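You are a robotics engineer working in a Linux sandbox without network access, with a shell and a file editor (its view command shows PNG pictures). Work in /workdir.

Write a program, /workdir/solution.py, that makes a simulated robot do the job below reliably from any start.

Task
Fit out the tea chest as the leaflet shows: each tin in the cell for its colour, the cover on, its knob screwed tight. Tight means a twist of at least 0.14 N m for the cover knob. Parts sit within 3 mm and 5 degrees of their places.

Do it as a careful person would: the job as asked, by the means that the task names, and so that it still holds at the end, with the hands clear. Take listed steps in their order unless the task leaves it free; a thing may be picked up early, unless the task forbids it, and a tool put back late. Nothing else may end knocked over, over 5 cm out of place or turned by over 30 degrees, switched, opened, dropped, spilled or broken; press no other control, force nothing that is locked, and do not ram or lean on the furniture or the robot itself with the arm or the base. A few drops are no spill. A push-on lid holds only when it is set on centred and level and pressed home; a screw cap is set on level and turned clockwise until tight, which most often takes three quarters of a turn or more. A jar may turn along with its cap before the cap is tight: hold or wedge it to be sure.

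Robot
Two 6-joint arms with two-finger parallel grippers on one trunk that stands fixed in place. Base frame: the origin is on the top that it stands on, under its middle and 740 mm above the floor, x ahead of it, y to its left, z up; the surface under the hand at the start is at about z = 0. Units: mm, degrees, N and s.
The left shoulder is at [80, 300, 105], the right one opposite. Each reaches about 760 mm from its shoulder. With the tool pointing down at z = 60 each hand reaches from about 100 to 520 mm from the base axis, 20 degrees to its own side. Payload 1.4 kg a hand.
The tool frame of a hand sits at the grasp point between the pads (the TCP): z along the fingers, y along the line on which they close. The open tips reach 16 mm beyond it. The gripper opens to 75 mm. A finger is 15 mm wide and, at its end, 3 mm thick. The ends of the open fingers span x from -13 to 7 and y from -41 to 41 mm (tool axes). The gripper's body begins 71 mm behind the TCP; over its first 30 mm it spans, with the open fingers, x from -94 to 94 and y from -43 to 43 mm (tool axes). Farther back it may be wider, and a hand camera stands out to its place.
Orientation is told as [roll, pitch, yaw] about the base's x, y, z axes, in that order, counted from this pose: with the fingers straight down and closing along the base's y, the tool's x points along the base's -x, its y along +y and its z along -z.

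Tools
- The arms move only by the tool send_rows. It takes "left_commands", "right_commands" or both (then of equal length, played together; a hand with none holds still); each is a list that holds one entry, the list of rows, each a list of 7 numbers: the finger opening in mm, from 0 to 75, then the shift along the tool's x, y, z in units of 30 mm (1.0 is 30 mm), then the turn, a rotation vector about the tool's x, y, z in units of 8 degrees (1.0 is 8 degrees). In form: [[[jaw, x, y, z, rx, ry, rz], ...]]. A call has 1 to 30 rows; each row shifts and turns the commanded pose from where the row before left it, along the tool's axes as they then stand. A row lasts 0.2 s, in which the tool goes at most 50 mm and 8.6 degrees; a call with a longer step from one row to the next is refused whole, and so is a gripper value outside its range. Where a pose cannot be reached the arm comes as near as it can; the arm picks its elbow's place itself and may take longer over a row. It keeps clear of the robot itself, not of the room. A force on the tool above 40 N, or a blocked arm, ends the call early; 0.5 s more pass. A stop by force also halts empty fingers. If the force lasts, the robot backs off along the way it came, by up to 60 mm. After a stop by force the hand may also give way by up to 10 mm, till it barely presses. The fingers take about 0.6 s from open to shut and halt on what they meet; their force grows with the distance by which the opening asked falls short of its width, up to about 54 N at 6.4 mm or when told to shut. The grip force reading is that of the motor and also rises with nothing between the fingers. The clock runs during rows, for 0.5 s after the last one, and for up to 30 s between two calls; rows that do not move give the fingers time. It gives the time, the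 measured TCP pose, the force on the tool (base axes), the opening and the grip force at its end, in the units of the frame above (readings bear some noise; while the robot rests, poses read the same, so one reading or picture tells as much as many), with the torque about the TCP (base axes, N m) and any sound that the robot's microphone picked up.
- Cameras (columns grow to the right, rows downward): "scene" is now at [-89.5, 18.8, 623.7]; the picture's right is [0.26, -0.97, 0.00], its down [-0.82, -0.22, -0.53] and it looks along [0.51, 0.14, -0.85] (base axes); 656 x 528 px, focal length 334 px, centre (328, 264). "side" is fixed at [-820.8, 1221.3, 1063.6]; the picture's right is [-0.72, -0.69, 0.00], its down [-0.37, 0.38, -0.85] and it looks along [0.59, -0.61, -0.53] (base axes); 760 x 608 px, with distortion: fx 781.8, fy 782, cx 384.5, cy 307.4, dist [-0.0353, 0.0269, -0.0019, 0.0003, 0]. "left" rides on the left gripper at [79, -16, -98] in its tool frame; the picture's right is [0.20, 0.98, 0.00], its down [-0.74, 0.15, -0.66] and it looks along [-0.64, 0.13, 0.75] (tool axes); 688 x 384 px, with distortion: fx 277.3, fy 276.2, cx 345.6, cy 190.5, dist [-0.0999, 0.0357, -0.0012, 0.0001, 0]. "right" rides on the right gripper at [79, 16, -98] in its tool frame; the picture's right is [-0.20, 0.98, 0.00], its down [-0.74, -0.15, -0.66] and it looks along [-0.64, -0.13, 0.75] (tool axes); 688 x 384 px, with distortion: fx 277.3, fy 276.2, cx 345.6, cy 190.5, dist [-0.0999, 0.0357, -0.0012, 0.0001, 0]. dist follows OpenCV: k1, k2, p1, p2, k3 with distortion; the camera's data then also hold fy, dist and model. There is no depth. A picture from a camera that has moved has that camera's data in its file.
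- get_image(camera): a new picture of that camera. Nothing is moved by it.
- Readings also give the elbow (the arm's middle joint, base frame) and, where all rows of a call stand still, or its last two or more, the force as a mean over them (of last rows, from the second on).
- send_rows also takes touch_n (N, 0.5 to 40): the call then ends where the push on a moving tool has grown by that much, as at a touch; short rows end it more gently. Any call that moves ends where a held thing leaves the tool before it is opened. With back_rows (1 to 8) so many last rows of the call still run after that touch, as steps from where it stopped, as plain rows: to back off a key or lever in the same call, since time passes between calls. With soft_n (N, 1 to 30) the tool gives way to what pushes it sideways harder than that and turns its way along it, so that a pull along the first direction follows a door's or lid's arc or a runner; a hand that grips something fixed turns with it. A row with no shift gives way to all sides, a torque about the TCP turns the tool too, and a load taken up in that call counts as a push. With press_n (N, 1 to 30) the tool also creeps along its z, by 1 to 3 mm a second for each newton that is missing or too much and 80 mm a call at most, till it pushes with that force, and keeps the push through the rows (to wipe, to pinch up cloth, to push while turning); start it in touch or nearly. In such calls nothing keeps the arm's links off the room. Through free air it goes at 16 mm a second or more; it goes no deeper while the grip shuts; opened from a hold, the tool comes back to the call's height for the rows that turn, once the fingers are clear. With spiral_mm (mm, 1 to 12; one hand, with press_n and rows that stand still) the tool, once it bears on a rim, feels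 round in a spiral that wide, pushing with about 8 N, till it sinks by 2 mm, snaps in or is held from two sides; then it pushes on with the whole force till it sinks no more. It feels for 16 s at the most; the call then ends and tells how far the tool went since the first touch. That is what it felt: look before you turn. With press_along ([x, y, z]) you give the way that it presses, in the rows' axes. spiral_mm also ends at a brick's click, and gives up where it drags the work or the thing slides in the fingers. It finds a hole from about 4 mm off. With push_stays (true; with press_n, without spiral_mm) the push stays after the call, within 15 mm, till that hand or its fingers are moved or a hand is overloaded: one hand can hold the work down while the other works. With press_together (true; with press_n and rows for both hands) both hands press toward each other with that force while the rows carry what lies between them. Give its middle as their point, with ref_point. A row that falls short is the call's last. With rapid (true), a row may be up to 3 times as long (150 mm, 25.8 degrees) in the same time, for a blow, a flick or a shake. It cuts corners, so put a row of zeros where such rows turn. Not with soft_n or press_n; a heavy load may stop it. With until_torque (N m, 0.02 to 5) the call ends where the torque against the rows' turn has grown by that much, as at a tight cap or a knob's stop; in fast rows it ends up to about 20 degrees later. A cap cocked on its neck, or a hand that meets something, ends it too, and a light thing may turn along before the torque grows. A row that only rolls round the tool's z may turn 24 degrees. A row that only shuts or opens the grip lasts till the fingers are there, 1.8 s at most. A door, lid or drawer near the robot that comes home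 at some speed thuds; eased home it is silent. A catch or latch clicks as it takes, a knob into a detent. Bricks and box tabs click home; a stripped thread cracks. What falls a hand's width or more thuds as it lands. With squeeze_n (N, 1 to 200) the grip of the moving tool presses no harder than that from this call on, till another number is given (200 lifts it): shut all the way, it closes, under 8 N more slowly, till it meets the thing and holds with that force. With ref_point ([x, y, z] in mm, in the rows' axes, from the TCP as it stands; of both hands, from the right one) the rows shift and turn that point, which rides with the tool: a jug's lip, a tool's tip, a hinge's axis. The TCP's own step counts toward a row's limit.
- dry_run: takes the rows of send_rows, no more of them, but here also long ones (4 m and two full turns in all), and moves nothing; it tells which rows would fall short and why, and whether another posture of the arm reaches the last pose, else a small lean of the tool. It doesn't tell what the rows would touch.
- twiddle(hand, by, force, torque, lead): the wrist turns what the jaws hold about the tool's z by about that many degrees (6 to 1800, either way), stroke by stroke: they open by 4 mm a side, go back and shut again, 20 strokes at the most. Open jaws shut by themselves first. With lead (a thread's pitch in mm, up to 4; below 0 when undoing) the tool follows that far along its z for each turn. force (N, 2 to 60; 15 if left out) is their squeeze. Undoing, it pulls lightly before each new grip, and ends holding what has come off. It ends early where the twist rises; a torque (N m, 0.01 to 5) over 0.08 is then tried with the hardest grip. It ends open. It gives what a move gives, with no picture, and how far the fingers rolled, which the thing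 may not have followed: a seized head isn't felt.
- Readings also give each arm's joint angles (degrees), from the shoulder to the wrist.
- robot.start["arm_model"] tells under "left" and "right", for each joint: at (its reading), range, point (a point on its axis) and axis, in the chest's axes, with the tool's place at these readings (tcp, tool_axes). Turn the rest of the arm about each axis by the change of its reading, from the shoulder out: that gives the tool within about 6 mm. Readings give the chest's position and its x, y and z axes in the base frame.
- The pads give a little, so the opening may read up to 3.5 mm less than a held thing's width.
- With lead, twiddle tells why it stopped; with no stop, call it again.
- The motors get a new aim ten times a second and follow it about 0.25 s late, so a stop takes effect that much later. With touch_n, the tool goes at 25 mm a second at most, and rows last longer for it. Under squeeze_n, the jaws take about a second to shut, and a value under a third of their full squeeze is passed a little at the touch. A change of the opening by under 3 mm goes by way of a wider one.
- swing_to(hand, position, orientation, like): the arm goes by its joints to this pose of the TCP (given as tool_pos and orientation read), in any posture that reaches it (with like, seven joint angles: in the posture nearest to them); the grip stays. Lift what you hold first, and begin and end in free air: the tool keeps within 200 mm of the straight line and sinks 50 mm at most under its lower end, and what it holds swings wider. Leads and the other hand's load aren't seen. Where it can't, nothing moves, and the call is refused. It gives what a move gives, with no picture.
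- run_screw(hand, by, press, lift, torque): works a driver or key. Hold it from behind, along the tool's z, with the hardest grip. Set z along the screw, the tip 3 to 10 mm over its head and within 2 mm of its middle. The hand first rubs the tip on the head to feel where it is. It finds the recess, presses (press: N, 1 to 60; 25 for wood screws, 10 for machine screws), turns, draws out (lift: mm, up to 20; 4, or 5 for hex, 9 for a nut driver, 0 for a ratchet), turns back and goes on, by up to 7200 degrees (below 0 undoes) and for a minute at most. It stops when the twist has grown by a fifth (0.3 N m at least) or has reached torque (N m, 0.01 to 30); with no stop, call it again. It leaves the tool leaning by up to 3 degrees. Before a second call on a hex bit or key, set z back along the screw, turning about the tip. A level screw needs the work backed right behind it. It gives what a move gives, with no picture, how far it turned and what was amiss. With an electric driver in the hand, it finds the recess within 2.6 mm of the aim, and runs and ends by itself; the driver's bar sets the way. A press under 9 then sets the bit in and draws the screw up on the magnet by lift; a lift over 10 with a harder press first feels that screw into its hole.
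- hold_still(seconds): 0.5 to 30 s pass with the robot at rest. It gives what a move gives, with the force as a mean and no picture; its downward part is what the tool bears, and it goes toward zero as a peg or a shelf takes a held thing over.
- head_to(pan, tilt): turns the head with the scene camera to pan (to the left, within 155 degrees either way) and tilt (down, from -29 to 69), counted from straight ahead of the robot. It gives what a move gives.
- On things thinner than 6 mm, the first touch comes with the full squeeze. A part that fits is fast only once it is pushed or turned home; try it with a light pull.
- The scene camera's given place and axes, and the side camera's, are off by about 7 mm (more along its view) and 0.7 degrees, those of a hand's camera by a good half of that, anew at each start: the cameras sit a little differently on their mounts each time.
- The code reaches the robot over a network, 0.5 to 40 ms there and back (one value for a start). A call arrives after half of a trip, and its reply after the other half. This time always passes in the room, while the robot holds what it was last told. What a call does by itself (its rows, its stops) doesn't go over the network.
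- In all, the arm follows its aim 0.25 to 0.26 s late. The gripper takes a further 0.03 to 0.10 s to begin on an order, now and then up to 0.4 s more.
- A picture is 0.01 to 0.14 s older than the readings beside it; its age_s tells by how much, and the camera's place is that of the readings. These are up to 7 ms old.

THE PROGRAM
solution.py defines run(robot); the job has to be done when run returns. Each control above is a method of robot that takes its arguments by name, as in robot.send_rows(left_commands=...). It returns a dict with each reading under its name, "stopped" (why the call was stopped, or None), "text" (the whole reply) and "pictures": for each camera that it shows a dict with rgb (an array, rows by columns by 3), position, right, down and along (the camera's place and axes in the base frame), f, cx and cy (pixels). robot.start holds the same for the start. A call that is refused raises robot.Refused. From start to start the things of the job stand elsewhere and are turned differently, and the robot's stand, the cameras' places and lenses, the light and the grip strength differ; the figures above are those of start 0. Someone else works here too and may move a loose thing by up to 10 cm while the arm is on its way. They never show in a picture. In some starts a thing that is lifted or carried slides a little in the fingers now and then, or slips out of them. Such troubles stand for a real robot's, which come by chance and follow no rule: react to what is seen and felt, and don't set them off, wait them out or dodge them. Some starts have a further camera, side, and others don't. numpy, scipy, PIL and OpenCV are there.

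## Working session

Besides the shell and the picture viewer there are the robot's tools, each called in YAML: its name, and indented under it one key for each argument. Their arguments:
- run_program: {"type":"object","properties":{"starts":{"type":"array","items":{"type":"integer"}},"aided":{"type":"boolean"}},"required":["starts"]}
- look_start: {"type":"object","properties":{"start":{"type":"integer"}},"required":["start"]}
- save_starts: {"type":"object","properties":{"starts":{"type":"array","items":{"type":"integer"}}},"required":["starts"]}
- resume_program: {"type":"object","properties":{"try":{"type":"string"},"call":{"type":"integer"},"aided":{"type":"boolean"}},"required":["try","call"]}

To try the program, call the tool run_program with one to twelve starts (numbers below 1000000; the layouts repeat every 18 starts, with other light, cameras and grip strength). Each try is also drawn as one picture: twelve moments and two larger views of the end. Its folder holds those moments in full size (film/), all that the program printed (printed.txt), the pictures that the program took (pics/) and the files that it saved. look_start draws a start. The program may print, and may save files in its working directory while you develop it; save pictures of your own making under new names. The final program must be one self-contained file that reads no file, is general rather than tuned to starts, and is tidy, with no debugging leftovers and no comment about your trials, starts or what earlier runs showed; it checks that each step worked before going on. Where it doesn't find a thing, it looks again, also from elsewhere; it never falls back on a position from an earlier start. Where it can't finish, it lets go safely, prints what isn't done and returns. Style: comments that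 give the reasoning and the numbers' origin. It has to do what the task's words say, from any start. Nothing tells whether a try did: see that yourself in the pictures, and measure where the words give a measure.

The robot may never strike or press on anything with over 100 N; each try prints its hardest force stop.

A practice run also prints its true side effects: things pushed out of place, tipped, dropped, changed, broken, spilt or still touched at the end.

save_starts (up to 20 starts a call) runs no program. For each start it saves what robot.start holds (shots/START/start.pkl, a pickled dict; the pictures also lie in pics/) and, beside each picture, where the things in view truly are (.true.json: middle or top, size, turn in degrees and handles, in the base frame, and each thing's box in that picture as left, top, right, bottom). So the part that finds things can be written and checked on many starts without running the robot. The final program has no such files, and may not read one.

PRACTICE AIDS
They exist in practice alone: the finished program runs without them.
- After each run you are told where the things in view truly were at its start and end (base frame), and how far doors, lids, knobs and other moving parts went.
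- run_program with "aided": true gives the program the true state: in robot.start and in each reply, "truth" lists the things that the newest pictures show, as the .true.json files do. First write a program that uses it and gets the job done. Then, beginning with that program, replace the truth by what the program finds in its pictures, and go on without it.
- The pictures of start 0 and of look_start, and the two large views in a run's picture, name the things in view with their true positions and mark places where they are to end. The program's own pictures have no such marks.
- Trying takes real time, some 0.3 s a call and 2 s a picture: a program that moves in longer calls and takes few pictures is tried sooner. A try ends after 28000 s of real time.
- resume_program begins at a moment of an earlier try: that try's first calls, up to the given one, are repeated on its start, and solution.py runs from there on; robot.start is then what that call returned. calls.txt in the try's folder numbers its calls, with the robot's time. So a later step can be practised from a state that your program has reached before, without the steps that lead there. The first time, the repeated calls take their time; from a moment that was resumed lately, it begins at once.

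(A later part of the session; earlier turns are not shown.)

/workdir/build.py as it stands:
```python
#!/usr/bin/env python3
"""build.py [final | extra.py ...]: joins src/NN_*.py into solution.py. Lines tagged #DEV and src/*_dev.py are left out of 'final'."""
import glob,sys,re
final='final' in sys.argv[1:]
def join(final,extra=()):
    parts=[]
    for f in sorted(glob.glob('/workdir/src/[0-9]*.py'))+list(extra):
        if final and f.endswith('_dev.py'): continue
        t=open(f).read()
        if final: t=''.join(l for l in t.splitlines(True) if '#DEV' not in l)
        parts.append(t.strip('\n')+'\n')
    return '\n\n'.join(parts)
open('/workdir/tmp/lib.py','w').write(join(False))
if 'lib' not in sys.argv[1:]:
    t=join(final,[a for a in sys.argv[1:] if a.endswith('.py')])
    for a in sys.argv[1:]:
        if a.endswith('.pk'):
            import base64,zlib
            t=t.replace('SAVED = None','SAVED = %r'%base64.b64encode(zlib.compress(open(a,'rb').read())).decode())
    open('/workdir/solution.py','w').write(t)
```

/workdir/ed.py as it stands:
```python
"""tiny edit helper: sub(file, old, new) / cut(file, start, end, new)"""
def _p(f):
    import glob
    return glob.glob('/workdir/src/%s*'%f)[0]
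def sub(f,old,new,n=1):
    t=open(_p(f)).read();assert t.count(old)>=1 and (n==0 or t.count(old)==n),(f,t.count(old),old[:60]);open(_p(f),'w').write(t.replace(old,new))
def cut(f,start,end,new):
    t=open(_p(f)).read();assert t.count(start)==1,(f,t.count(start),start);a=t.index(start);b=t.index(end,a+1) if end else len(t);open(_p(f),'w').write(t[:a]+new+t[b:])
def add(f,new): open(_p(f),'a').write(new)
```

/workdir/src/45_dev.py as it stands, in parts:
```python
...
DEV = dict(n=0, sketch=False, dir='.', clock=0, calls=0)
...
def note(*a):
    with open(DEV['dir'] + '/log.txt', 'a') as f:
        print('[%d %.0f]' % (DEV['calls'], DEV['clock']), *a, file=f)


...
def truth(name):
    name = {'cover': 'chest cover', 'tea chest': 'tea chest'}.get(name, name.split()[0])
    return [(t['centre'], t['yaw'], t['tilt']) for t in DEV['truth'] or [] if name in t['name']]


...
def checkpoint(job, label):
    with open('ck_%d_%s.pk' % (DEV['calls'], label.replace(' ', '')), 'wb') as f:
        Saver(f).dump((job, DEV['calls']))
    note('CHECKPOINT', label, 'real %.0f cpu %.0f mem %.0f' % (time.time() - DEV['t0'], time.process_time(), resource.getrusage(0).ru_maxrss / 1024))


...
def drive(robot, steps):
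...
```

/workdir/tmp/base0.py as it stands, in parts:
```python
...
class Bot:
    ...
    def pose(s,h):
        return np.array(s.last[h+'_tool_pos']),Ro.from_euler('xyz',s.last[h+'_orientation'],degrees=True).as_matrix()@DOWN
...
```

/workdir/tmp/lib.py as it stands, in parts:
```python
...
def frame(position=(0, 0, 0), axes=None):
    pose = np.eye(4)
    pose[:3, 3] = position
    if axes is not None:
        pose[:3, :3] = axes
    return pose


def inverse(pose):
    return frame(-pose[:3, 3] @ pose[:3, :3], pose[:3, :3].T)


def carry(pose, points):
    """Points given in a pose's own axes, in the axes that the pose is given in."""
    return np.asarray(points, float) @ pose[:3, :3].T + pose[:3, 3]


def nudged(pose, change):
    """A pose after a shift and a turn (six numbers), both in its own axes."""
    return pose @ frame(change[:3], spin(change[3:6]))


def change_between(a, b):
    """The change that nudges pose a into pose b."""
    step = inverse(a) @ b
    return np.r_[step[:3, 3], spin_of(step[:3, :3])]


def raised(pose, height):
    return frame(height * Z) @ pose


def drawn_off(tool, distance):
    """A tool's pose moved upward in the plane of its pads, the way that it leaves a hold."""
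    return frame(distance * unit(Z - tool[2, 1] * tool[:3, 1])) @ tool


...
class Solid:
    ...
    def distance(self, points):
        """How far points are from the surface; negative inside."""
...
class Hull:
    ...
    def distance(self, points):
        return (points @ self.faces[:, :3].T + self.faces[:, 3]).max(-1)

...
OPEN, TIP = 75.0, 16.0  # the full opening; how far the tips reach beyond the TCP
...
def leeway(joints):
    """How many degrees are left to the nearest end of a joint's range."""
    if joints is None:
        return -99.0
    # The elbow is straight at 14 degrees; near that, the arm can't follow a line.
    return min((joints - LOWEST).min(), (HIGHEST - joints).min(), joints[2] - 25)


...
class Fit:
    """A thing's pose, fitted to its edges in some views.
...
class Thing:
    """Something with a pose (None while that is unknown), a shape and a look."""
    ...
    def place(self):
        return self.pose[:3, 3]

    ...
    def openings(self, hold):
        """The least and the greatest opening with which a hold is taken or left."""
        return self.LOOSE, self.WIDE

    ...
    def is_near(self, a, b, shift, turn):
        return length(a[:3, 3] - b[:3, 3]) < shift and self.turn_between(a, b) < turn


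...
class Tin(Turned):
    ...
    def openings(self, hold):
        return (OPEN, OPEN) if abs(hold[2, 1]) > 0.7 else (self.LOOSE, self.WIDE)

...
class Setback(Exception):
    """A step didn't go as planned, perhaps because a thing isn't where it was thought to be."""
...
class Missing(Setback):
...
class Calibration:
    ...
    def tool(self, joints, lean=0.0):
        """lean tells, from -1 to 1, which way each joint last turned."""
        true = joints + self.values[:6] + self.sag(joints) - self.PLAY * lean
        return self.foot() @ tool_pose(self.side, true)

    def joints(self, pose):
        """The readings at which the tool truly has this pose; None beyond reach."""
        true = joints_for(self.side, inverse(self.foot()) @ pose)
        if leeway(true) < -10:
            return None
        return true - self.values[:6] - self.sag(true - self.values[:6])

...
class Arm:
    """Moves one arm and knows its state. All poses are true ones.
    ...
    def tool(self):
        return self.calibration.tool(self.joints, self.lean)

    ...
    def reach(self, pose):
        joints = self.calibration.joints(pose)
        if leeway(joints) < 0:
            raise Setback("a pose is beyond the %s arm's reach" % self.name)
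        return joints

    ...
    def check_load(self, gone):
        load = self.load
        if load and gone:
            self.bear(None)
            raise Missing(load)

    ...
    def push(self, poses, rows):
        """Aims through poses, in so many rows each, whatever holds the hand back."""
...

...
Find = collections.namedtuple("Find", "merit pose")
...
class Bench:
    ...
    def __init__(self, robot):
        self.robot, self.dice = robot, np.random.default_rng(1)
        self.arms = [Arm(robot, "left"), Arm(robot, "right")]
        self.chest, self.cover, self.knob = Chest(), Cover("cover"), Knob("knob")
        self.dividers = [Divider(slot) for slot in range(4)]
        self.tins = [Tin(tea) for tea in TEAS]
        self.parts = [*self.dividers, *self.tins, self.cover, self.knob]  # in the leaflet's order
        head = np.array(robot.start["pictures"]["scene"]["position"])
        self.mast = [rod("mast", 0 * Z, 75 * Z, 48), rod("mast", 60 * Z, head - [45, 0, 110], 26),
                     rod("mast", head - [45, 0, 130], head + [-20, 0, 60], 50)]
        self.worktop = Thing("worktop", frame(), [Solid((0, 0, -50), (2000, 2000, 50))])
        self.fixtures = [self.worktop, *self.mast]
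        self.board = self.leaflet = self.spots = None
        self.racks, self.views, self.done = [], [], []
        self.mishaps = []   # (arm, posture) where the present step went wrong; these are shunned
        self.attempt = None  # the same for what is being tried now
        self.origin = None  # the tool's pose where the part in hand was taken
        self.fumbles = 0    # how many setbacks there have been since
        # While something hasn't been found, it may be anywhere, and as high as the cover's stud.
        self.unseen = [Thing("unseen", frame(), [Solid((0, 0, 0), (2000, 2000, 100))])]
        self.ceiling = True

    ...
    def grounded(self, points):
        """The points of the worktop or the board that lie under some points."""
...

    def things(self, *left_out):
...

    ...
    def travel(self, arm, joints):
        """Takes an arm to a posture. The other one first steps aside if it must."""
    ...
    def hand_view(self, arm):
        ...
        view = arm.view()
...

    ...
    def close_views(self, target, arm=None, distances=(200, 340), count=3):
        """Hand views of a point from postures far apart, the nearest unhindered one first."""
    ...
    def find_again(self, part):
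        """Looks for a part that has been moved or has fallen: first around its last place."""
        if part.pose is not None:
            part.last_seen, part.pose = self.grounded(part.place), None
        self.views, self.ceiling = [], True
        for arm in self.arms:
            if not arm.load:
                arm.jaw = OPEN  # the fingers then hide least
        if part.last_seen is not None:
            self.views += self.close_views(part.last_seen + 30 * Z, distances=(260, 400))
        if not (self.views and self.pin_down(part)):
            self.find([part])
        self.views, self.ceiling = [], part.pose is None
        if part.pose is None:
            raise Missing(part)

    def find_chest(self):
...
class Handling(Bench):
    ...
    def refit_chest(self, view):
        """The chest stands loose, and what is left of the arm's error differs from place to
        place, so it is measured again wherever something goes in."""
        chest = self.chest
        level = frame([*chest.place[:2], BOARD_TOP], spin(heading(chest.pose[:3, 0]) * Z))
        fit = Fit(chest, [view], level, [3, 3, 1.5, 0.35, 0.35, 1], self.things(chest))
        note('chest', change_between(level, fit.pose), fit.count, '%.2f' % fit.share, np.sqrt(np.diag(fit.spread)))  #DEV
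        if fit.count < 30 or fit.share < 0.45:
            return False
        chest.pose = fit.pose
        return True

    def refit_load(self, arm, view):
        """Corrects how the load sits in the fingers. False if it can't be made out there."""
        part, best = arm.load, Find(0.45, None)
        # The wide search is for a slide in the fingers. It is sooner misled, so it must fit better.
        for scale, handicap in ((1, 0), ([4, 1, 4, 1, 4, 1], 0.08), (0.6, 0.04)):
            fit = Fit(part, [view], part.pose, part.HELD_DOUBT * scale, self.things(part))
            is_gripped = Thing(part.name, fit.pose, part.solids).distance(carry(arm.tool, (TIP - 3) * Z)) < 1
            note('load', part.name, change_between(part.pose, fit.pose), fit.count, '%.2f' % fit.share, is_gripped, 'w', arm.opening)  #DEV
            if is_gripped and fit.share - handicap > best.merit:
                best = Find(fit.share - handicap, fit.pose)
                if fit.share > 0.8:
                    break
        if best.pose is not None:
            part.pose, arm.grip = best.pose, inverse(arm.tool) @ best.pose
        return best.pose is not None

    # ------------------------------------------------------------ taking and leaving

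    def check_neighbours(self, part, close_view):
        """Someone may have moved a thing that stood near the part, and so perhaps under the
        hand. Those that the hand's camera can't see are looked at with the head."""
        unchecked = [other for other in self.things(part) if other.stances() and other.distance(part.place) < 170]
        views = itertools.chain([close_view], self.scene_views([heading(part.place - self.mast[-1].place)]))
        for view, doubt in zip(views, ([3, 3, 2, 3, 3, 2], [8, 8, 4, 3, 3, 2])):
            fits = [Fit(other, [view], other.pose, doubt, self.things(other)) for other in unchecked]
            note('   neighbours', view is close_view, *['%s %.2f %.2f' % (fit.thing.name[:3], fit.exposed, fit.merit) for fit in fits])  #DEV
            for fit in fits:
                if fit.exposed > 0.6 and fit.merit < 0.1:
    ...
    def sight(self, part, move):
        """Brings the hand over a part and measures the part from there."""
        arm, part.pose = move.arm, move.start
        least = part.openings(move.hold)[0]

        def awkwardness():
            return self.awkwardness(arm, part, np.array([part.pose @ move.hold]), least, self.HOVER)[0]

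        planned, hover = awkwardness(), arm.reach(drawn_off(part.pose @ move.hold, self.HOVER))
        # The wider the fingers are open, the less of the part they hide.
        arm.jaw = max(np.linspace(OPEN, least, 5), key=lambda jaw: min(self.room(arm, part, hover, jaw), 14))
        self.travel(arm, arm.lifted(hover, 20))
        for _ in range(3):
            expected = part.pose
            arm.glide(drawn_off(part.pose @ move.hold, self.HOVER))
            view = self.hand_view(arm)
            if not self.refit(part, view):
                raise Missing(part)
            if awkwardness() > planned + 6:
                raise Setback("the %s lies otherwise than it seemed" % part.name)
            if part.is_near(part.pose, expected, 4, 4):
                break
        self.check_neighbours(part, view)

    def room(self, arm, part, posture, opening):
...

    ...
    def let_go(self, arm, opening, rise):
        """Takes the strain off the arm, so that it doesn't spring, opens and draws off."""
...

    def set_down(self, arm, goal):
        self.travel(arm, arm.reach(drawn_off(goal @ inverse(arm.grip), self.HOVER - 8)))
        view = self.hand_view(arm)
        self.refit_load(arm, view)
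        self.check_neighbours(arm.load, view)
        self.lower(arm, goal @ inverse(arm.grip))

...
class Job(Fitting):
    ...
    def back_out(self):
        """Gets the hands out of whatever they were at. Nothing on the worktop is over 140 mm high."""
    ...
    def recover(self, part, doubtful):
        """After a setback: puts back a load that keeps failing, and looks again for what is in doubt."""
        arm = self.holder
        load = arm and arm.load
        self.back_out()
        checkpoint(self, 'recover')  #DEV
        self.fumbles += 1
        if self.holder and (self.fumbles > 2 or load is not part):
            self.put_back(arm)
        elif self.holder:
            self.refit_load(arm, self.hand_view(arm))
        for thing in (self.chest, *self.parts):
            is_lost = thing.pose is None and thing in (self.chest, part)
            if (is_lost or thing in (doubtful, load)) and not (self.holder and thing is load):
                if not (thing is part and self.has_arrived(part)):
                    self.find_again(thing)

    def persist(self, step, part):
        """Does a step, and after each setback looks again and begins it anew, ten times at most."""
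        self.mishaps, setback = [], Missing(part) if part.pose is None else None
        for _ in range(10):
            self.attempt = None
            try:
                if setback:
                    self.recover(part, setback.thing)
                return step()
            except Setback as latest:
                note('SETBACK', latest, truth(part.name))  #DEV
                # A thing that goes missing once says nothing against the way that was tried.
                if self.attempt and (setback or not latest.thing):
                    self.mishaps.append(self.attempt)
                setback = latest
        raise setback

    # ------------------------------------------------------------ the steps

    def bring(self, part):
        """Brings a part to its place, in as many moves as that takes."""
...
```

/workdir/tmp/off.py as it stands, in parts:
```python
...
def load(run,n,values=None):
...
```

View /workdir/tmp/a.png

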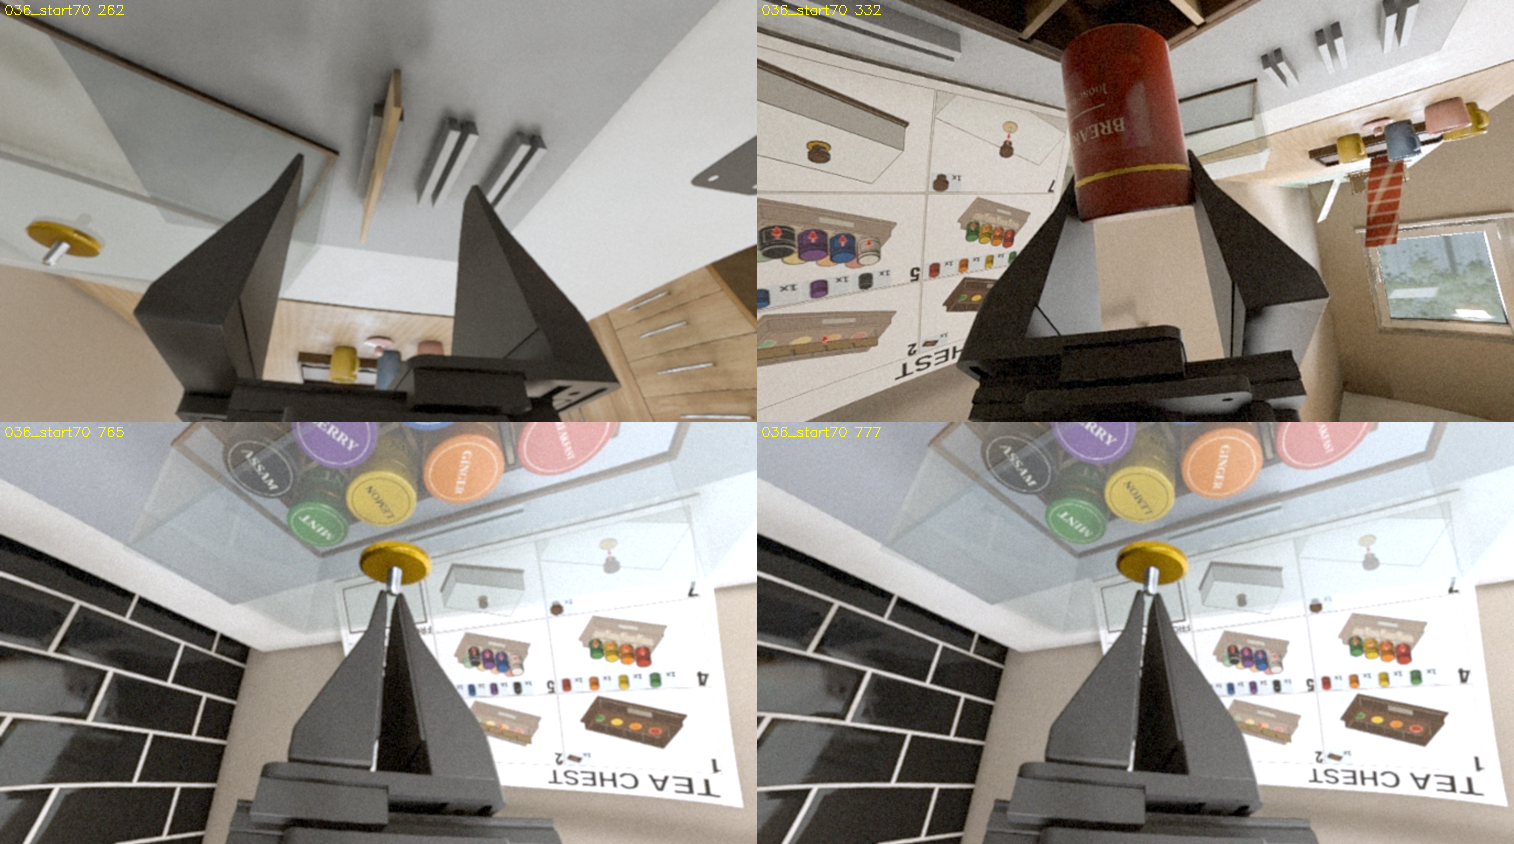

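```bash
cd /workdir && grep -E "^.(25[6-9]|26[0-9]|2[789][0-9]) " runs/036_start70/log.txt | grep -v "borne\|CHECK" | sed 's/  */ /g' | cut -c1-190 | head -18;  grep -E "^26[0-8] " runs/036_start70/moves.txt | sed 's/  */ /g; s/lag.*F/F/; s/M.*w/w/' | cut -c1-100; echo; grep -h "neighbours" runs/036*/log.txt | awk '{k=$4; for(i=5;i<=NF;i+=3){ if($(i+1)>0.6){n[k]++; if($(i+2)<0.3) print $1,k,$i,$(i+1),$(i+2)} else h[k]++}} END{for(k in n) print k,n[k],h[k]}'; grep -h "neighbours False" runs/036*/log.txt | wc -l
```

```text
[257 369] chest [-0.77 -0.5 -1.32 0.12 0.09 -0.03] 262 0.91 [0.05 0.05 0.06 0.05 0.07 0.04]
[257 369] refit short divider 2 [-0. -0.1 0. 0. 0.1 0.4] 16 merit 0.38 share 1.00 exposed 0.15 lines 0 [1.]
[257 369] plan short divider 3 10 5.3 left home tilt 10 [37. 0. 20.] [-18. 3. 118. 53. 101. 70.] [ 45. 15. 101. 53. 98. 44.]
[262 375] refit short divider 3 [-1.9 0.3 -0.1 -0.8 -0.2 1.3] 93 merit 0.89 share 0.89 exposed 1.00 lines 0 [0.89]
[262 375] neighbours True cov 0.64 0.88
[263 377] settled 0 [-0.34 0.87 -0.57] [-0.17 0.15 0.21]
[264 378] at hold [ 0.9 -0.3 -0.5 0.2 -0.1 0.2] 22.0
[265 380] gripped 2.9 [-0.5 0.2 0. 0. 0.1 -0.1]
[266 381] SETBACK the short divider 3 isn't where it was expected [([338.0, 171.0, 37.0], -180.0, 0), ([338.0, 115.0, 37.0], -180.0, 0), ([338.0, 414.0, 27.0], -91.0, 0)]
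[280 398] spot short divider 3 ('0.82', array([327., 418., 27.]), array([0.01, 0. , 1. ]))
[280 398] plan short divider 3 10 6.7 left home tilt 10 [37. 0. 20.] [-18. 4. 117. 53. 102. 70.] [ 45. 15. 101. 53. 98. 44.]
[285 406] refit short divider 3 [-0.9 -0.2 -0.3 -0.1 0.1 0.1] 70 merit 0.96 share 0.96 exposed 0.70 lines 0 [0.96]
[285 406] neighbours True cov 0.62 0.91
[287 408] settled 1 [ 0.65 -0.95 0.17] [ 0.05 -0.02 -0.03]
[288 409] at hold [-0.6 0.5 -0.5 0.2 -0.1 -0.1] 22.0
[289 410] gripped 3.1 [-0.1 -1. 1. 0.1 -0. -0. ]
[295 420] load short divider 3 [ 0.98 -0.22 1.08 0.01 -0.05 -0.05] 20 0.69 True w 3.1
[295 420] load short divider 3 [ 1.75 -0.08 1.67 -0.03 -0.17 0.01] 22 0.73 True w 3.1
260 l at [326.8 380.7 85.8] q [-18. 1. 110. 62. 101. 70.] F [-0.5 -0.6 1.4] w 74.9
261 l at [326.8 380.7 85.8] q [-18. 1. 111. 62. 101. 70.] F [-0.1 -0.5 0.9] w 74.9
263 l at [328.2 382.6 77.3] q [-18. 3. 111. 61. 102. 71.] F [-1.4 -0.8 0.2] w 22.4
264 l at [327.9 382.6 47.1] q [-18. 4. 117. 54. 102. 71.] F [-2.8 -0.7 2.3] w 22.4
265 l at [327.7 383.1 47.2] q [-18. 4. 117. 54. 101. 71.] F [-0.7 -1.1 1.6] w 2.9
266 l at [327. 382.8 76.6] q [-18. 3. 111. 61. 101. 71.] F [ 0. 0.2 -0.8] w 0.0
267 l at [327.2 382.6 76.6] q [-18. 3. 111. 61. 101. 71.] F [-0.1 0.3 -1.2] w 9.9
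268 l at [326.5 382. 120.2] q [-18. 2. 102. 71. 101. 71.] F [-1.3 0.5 -1.9] w 9.9

[152 True cov 0.74 0.23
[567 True ass 0.76 0.00
True 43 73
False 28 26
44
```

```bash
cd /workdir && cat > tmp/x.py <<'EOF'
from ed import *
cut('70','    def refit_load(self, arm, view):','    # ------------------------------------------------------------ taking and leaving','''    def refit_load(self, arm, view):
        """Corrects how the load sits in the fingers. False if it can't be made out there."""
        part, best, wide = arm.load, Find(0.45, None), [4, 1, 4, 1, 4, 1]
        # The wide searches are for a part that has slid, or has swung about the pads. They
        # are sooner misled, so they must fit better.
        searches = [(0, 1, 0), (0, wide, 0.08), (0, 0.6, 0.04)]
        for swing, scale, handicap in searches + [(swing, wide, 0.2) for swing in (25, -25, 50, -50, 75, -75)]:
            guess = nudged(arm.tool, [0, 0, 5, 0, swing, 0]) @ raised(arm.grip, -5)
            fit = Fit(part, [view], guess, part.HELD_DOUBT * scale, self.things(part))
            is_gripped = Thing(part.name, fit.pose, part.solids).distance(carry(arm.tool, (TIP - 3) * Z)) < 1
            note('load', part.name, change_between(part.pose, fit.pose), fit.count, '%.2f' % fit.share, is_gripped, 'w', arm.opening)  #DEV
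            if (is_gripped or fit.share > 0.85) and fit.share - handicap > best.merit:
                best = Find(fit.share - handicap, fit.pose)
            if best.merit > 0.8 - handicap:
                break
        if best.pose is not None:
            part.pose, arm.grip = best.pose, inverse(arm.tool) @ best.pose
        return best.pose is not None

    def measure_load(self, arm):
        """Measures the load, and gives the view. If it has swung far, the move must be planned anew."""
        view, expected = self.hand_view(arm), arm.load.pose
        if not (self.refit_load(arm, view) and arm.load.is_near(arm.load.pose, expected, 25, 15)):
            raise Setback("the %s doesn't sit in the fingers as it did" % arm.load.name)
        return view

''')
sub('80','''        view = self.hand_view(arm)
        if not self.refit_load(arm, view):
            raise Setback("the %s doesn't sit in the fingers as it did" % arm.load.name)
        if not self.refit_chest(view):''','''        if not self.refit_chest(self.measure_load(arm)):''')
sub('80','''            view = self.hand_view(arm)
            if not self.refit_load(arm, view):
                raise Missing(knob)
''','''            view = self.measure_load(arm)
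''')
sub('70','if fit.count < 30 or fit.share < 0.45:','if fit.share < 0.45 or fit.count < (20 if fit.share > 0.8 else 30):')
cut('70','    def set_down(self, arm, goal):',None,'''    def come_over(self, arm, tool):
        """Carries the load to over a pose: if the arm can, so high that it may have swung down."""
        overs = [drawn_off(tool, rise) for rise in (65, 55, 45, self.HOVER - 8)]
        over = next((over for over in overs if leeway(arm.calibration.joints(over)) > 3
                     and self.room(arm, arm.load, arm.reach(over), arm.opening) > 10), overs[-1])
        self.travel(arm, arm.reach(over))

    def set_down(self, arm, goal):
        self.come_over(arm, goal @ inverse(arm.grip))
        self.check_neighbours(arm.load, self.measure_load(arm))
        self.lower(arm, goal @ inverse(arm.grip))

    def put_back(self, arm):
        self.come_over(arm, self.origin)
        self.lower(arm, self.origin)

    def lower(self, arm, tool):
        """Lowers the load step by step until it bears on something with about 4 N, and lets go of it."""
        for rise in np.linspace(arm.tool[2, 3] - tool[2, 3], -7, 7)[1:]:
            aim = drawn_off(tool, rise)
            arm.push([aim], 2)
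            if arm.tool[2, 3] > aim[2, 3] + 8 and arm.load in self.dividers:  # caught on the rack's edge
                arm.push([frame(aside * arm.load.pose[:3, 1]) @ aim for aside in (7, -7, 0)], 4)
            note('   lower', '%.1f' % rise, arm.tool[:3, 3] - aim[:3, 3])  #DEV
            if arm.tool[2, 3] > aim[2, 3] + 8:
                break
        self.let_go(arm, arm.load.openings(inverse(arm.grip))[1], self.HOVER)
''')
sub('90','''        if self.holder and (self.fumbles > 2 or load is not part):
            self.put_back(arm)
        elif self.holder:
            self.refit_load(arm, self.hand_view(arm))
''','''        if self.holder and (self.fumbles > 2 or load is not part or not self.refit_load(arm, self.hand_view(arm))):
            self.put_back(arm)
''')
sub('90','''                setback = latest
''','''                setback = latest
                if self.vain_searches > 1:  # it may have rolled off the worktop
                    break
''')
sub('60','''        self.views, self.ceiling = [], part.pose is None
        if part.pose is None:
''','''        self.views, self.ceiling = [], part.pose is None
        self.vain_searches = self.vain_searches + 1 if part.pose is None else 0
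        if part.pose is None:
''')
sub('60','''        self.fumbles = 0    # how many setbacks there have been since
''','''        self.fumbles = 0    # how many setbacks there have been since
        self.vain_searches = 0  # in a row
''')
EOF
PYTHONPATH=. python3 tmp/x.py && cat > tmp/e4.py <<'EOF'
def run(robot):
    def steps(job):
        rng = np.random.default_rng(int(abs(job.arms[0].calibration.values[0]) * 1e4))
        drop = list(job.dividers)
        old = Arm.play

        def play(self, aims, **how):
            if self.load in drop and len(aims) > 6:
                drop.remove(self.load)
                k = rng.integers(1, min(len(aims), 12))
                old(self, aims[:k])
                note('DEVDROP', self.load.name, k, len(aims), self.load.place.round())
                load, self.load = self.load, None
                self.jaw = 9
                old(self, [aims[k]] * 3)
                self.jaw = 0
                old(self, [aims[k]] * 4)
                self.load = load
                self.check_load(True)
            old(self, aims, **how)
        Arm.play = play
        for p in job.dividers:
            try:
                job.bring(p)
            except Setback as e:
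                note('SETBACK', e, truth(p.name))
            job.back_out()
            checkpoint(job, 'dropped ' + p.name)
            place, p.pose = job.grounded(p.place), None
            for a in job.arms:
                a.jaw = OPEN
            job.ceiling = True
            list(job.close_views(place + 30 * Z, distances=(260, 400), count=4))
            job.ceiling = False
            note('LANDED', truth(p.name))
    drive(robot, steps)
EOF
./build.py tmp/e4.py
```

```text
(no output)
```

run_program:
  starts: [54,50,74,49]
  aided: true

```text
start 54: the program ran to its end; ended at 378 s after 275 calls; force stops 0; side effects: none; picture: runs/037_start54/film.png
truly, at the start (base frame, mm): long divider middle [478.0, 215.0, 27.0], turned -90.0 degrees; short divider middle [248.0, 515.0, 27.0], turned -90.0 degrees; short divider middle [293.0, 515.0, 27.0], turned -90.0 degrees; short divider middle [338.0, 515.0, 27.0], turned -90.0 degrees; breakfast tea tin middle [126.0, 46.0, 35.0], turned 77.0 degrees; ginger tea tin middle [184.0, 146.0, 39.0], turned 102.0 degrees; lemon tea tin middle [103.0, -155.0, 35.0], turned -39.0 degrees; mint tea tin middle [367.0, 40.0, 43.0], turned 157.0 degrees; jasmine tea tin middle [443.0, -28.0, 43.0], turned -178.0 degrees; earl grey tea tin middle [246.0, -280.0, 35.0], turned 57.0 degrees; berry tea tin middle [294.0, -55.0, 43.0], turned -80.0 degrees; assam tea tin middle [206.0, 0.0, 43.0], turned 179.0 degrees; chest cover middle [443.0, 507.0, 56.0], turned -90.0 degrees; cover knob middle [119.0, 503.0, 16.0], turned -10.0 degrees; tea chest middle [338.0, 215.0, 33.0], turned -90.0 degrees; prep board middle [363.0, 215.0, 11.0], turned -90.0 degrees
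truly, at the end (base frame, mm): long divider middle [438.0, 220.0, 10.0], turned -91.0 degrees; short divider middle [215.0, 525.0, 10.0], turned -100.0 degrees; short divider middle [272.0, 538.0, 24.0], turned -97.0 degrees; short divider middle [225.0, 416.0, 10.0], turned 33.0 degrees; breakfast tea tin middle [126.0, 46.0, 35.0], turned 77.0 degrees; ginger tea tin middle [184.0, 146.0, 39.0], turned 102.0 degrees; lemon tea tin middle [103.0, -155.0, 35.0], turned -39.0 degrees; mint tea tin middle [367.0, 40.0, 43.0], turned 157.0 degrees; jasmine tea tin middle [443.0, -28.0, 43.0], turned -178.0 degrees; earl grey tea tin middle [246.0, -280.0, 35.0], turned 57.0 degrees; berry tea tin middle [294.0, -55.0, 43.0], turned -80.0 degrees; assam tea tin middle [206.0, 0.0, 43.0], turned 179.0 degrees; chest cover middle [443.0, 507.0, 56.0], turned -90.0 degrees; cover knob middle [119.0, 503.0, 16.0], turned -10.0 degrees; tea chest middle [338.0, 215.0, 33.0], turned -90.0 degrees; prep board middle [363.0, 215.0, 11.0], turned -90.0 degrees

start 50: the program ran to its end; ended at 356 s after 271 calls; force stops 0; side effects: none; picture: runs/037_start50/film.png
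truly, at the start (base frame, mm): long divider middle [478.0, 15.0, 27.0], turned -90.0 degrees; short divider middle [248.0, 315.0, 27.0], turned -90.0 degrees; short divider middle [293.0, 315.0, 27.0], turned -90.0 degrees; short divider middle [338.0, 315.0, 27.0], turned -90.0 degrees; breakfast tea tin middle [329.0, -492.0, 35.0], turned 65.0 degrees; ginger tea tin middle [183.0, -285.0, 39.0], turned -166.0 degrees; lemon tea tin middle [543.0, -273.0, 39.0], turned -152.0 degrees; mint tea tin middle [270.0, -303.0, 43.0], turned 112.0 degrees; jasmine tea tin middle [365.0, -241.0, 43.0], turned 116.0 degrees; earl grey tea tin middle [451.0, -346.0, 43.0], turned 18.0 degrees; berry tea tin middle [278.0, -210.0, 43.0], turned -9.0 degrees; assam tea tin middle [163.0, -177.0, 35.0], turned -180.0 degrees; chest cover middle [468.0, 403.0, 56.0], turned 108.0 degrees; cover knob middle [238.0, 218.0, 24.0], turned 115.0 degrees; prep board middle [363.0, 15.0, 11.0], turned -90.0 degrees; tea chest middle [338.0, 15.0, 33.0], turned -90.0 degrees
truly, at the end (base frame, mm): long divider middle [358.0, 9.0, 57.0], turned -90.0 degrees; short divider middle [306.0, 250.0, 24.0], turned -96.0 degrees; short divider middle [292.0, 318.0, 27.0], turned -90.0 degrees; short divider middle [377.0, 174.0, 10.0], turned -176.0 degrees; breakfast tea tin middle [329.0, -492.0, 35.0], turned 65.0 degrees; ginger tea tin middle [183.0, -285.0, 39.0], turned -166.0 degrees; lemon tea tin middle [543.0, -273.0, 39.0], turned -152.0 degrees; mint tea tin middle [270.0, -303.0, 43.0], turned 112.0 degrees; jasmine tea tin middle [365.0, -241.0, 43.0], turned 116.0 degrees; earl grey tea tin middle [451.0, -346.0, 43.0], turned 18.0 degrees; berry tea tin middle [278.0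, -210.0, 43.0], turned -8.0 degrees; assam tea tin middle [163.0, -177.0, 35.0], turned -180.0 degrees; chest cover middle [468.0, 403.0, 56.0], turned 108.0 degrees; cover knob middle [238.0, 218.0, 24.0], turned 115.0 degrees; tea chest middle [338.0, 15.0, 33.0], turned -90.0 degrees; prep board middle [363.0, 15.0, 11.0], turned -90.0 degrees

start 74: the program ran to its end; ended at 421 s after 285 calls; force stops 0; side effects: none; picture: runs/037_start74/film.png
truly, at the start (base frame, mm): long divider middle [478.0, -185.0, 27.0], turned -90.0 degrees; short divider middle [248.0, 115.0, 27.0], turned -90.0 degrees; short divider middle [293.0, 115.0, 27.0], turned -90.0 degrees; short divider middle [338.0, 115.0, 27.0], turned -90.0 degrees; breakfast tea tin middle [427.0, -544.0, 43.0], turned 105.0 degrees; ginger tea tin middle [215.0, -332.0, 43.0], turned -119.0 degrees; lemon tea tin middle [153.0, -605.0, 24.0], turned 88.0 degrees; mint tea tin middle [315.0, -571.0, 43.0], turned 118.0 degrees; jasmine tea tin middle [515.0, -482.0, 43.0], turned -5.0 degrees; earl grey tea tin middle [155.0, -512.0, 24.0], turned 89.0 degrees; berry tea tin middle [257.0, -413.0, 43.0], turned 38.0 degrees; assam tea tin middle [415.0, -453.0, 43.0], turned -27.0 degrees; chest cover middle [443.0, 107.0, 56.0], turned -90.0 degrees; cover knob middle [86.0, -91.0, 16.0], turned 54.0 degrees; tea chest middle [338.0, -185.0, 33.0], turned -90.0 degrees; prep board middle [363.0, -185.0, 11.0], turned -90.0 degrees
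truly, at the end (base frame, mm): long divider middle [478.0, -155.0, 24.0], turned -69.0 degrees; short divider middle [275.0, 107.0, 19.0], turned -90.0 degrees; short divider middle [332.0, 49.0, 27.0], turned -117.0 degrees; short divider middle [353.0, 62.0, 27.0], turned -113.0 degrees; breakfast tea tin middle [427.0, -544.0, 43.0], turned 105.0 degrees; ginger tea tin middle [215.0, -332.0, 43.0], turned -119.0 degrees; lemon tea tin middle [153.0, -605.0, 24.0], turned 88.0 degrees; mint tea tin middle [315.0, -571.0, 43.0], turned 118.0 degrees; jasmine tea tin middle [515.0, -482.0, 43.0], turned -5.0 degrees; earl grey tea tin middle [155.0, -512.0, 24.0], turned 89.0 degrees; berry tea tin middle [257.0, -413.0, 43.0], turned 38.0 degrees; assam tea tin middle [415.0, -453.0, 43.0], turned -27.0 degrees; chest cover middle [453.0, 136.0, 56.0], turned -90.0 degrees; cover knob middle [86.0, -91.0, 16.0], turned 54.0 degrees; tea chest middle [338.0, -185.0, 33.0], turned -90.0 degrees; prep board middle [363.0, -185.0, 11.0], turned -90.0 degrees

start 49: the program ran to its end; ended at 353 s after 266 calls; force stops 0; side effects: none; picture: runs/037_start49/film.png
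truly, at the start (base frame, mm): long divider middle [478.0, 115.0, 27.0], turned -90.0 degrees; short divider middle [248.0, 415.0, 27.0], turned -90.0 degrees; short divider middle [293.0, 415.0, 27.0], turned -90.0 degrees; short divider middle [338.0, 415.0, 27.0], turned -90.0 degrees; breakfast tea tin middle [135.0, -193.0, 35.0], turned 17.0 degrees; ginger tea tin middle [110.0, 88.0, 35.0], turned -83.0 degrees; lemon tea tin middle [465.0, -216.0, 43.0], turned 75.0 degrees; mint tea tin middle [482.0, -59.0, 43.0], turned 134.0 degrees; jasmine tea tin middle [180.0, -24.0, 39.0], turned 177.0 degrees; earl grey tea tin middle [102.0, -1.0, 35.0], turned 3.0 degrees; berry tea tin middle [548.0, -141.0, 39.0], turned 54.0 degrees; assam tea tin middle [429.0, -141.0, 43.0], turned 170.0 degrees; chest cover middle [514.0, 479.0, 55.0], turned 43.0 degrees; cover knob middle [174.0, 60.0, 16.0], turned -8.0 degrees; sugar pot middle [155.0, 867.0, 26.0], turned -125.0 degrees; sugar pot lid middle [255.0, 867.0, 15.0], turned -90.0 degrees
truly, at the end (base frame, mm): long divider middle [338.0, 106.0, 58.0], turned -92.0 degrees; short divider middle [277.0, 379.0, 22.0], turned -108.0 degrees; short divider middle [315.0, 388.0, 24.0], turned -88.0 degrees; short divider middle [359.0, 410.0, 18.0], turned -90.0 degrees; breakfast tea tin middle [135.0, -193.0, 35.0], turned 17.0 degrees; ginger tea tin middle [110.0, 88.0, 35.0], turned -83.0 degrees; lemon tea tin middle [465.0, -216.0, 43.0], turned 75.0 degrees; mint tea tin middle [482.0, -59.0, 43.0], turned 134.0 degrees; jasmine tea tin middle [180.0, -24.0, 39.0], turned 177.0 degrees; earl grey tea tin middle [102.0, -1.0, 35.0], turned 3.0 degrees; berry tea tin middle [548.0, -141.0,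 39.0], turned 54.0 degrees; assam tea tin middle [429.0, -141.0, 43.0], turned 170.0 degrees; chest cover middle [514.0, 479.0, 55.0], turned 43.0 degrees; cover knob middle [174.0, 60.0, 16.0], turned -8.0 degrees; tea chest middle [338.0, 115.0, 33.0], turned -90.0 degrees; prep board middle [363.0, 115.0, 11.0], turned -90.0 degrees
```

```bash
cd /workdir && ls && ls src && wc -l src/* && cat build.py && cat sm && ls runs | tail -5
```

```text
build.py
ed.py
lg
pics
pv
runs
shots
sm
solution.py
src
start0
tmp
00_head.py
10_geometry.py
20_kinematics.py
30_vision.py
40_things.py
42_hand.py
45_dev.py
50_arm.py
60_bench.py
70_handling.py
80_fitting.py
90_job.py
    18 src/00_head.py
   136 src/10_geometry.py
    96 src/20_kinematics.py
   385 src/30_vision.py
   399 src/40_things.py
    52 src/42_hand.py
   147 src/45_dev.py
   404 src/50_arm.py
   330 src/60_bench.py
   294 src/70_handling.py
   251 src/80_fitting.py
   181 src/90_job.py
  2693 total
#!/usr/bin/env python3
"""build.py [final | extra.py ...]: joins src/NN_*.py into solution.py. Lines tagged #DEV and src/*_dev.py are left out of 'final'."""
import glob,sys,re
final='final' in sys.argv[1:]
def join(final,extra=()):
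    parts=[]
    for f in sorted(glob.glob('/workdir/src/[0-9]*.py'))+list(extra):
        if final and f.endswith('_dev.py'): continue
        t=open(f).read()
        if final: t=''.join(l for l in t.splitlines(True) if '#DEV' not in l)
        parts.append(t.strip('\n')+'\n')
    return '\n\n'.join(parts)
open('/workdir/tmp/lib.py','w').write(join(False))
if 'lib' not in sys.argv[1:]:
    t=join(final,[a for a in sys.argv[1:] if a.endswith('.py')])
    for a in sys.argv[1:]:
        if a.endswith('.pk'):
            import base64,zlib
            t=t.replace('SAVED = None','SAVED = %r'%base64.b64encode(zlib.compress(open(a,'rb').read())).decode())
    open('/workdir/solution.py','w').write(t)
#!/bin/bash
# sm run : short account of a batch
for d in /workdir/runs/$1*; do echo "== $(basename $d): $(grep -s CHECKPOINT $d/log.txt | grep -v 'held\|recover' | tail -1 | cut -d' ' -f1,2,4,5)"
grep -sE "DEVDROP|SETBACK|TRUTH|REPLY|Error|Setback:|Missing:|Refused|confirm.*False|NOT DONE" $d/log.txt | sed 's/  */ /g; s/\.0\b//g; s/; the commanded pose is now the measured one//; s/REPLY send_rows stopped.*heard/heard/; s/, .stopped in.*//' | cut -c1-${W:-150} | head -${H:-14}; done
036_start74
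037_start49
037_start50
037_start54
037_start74
```

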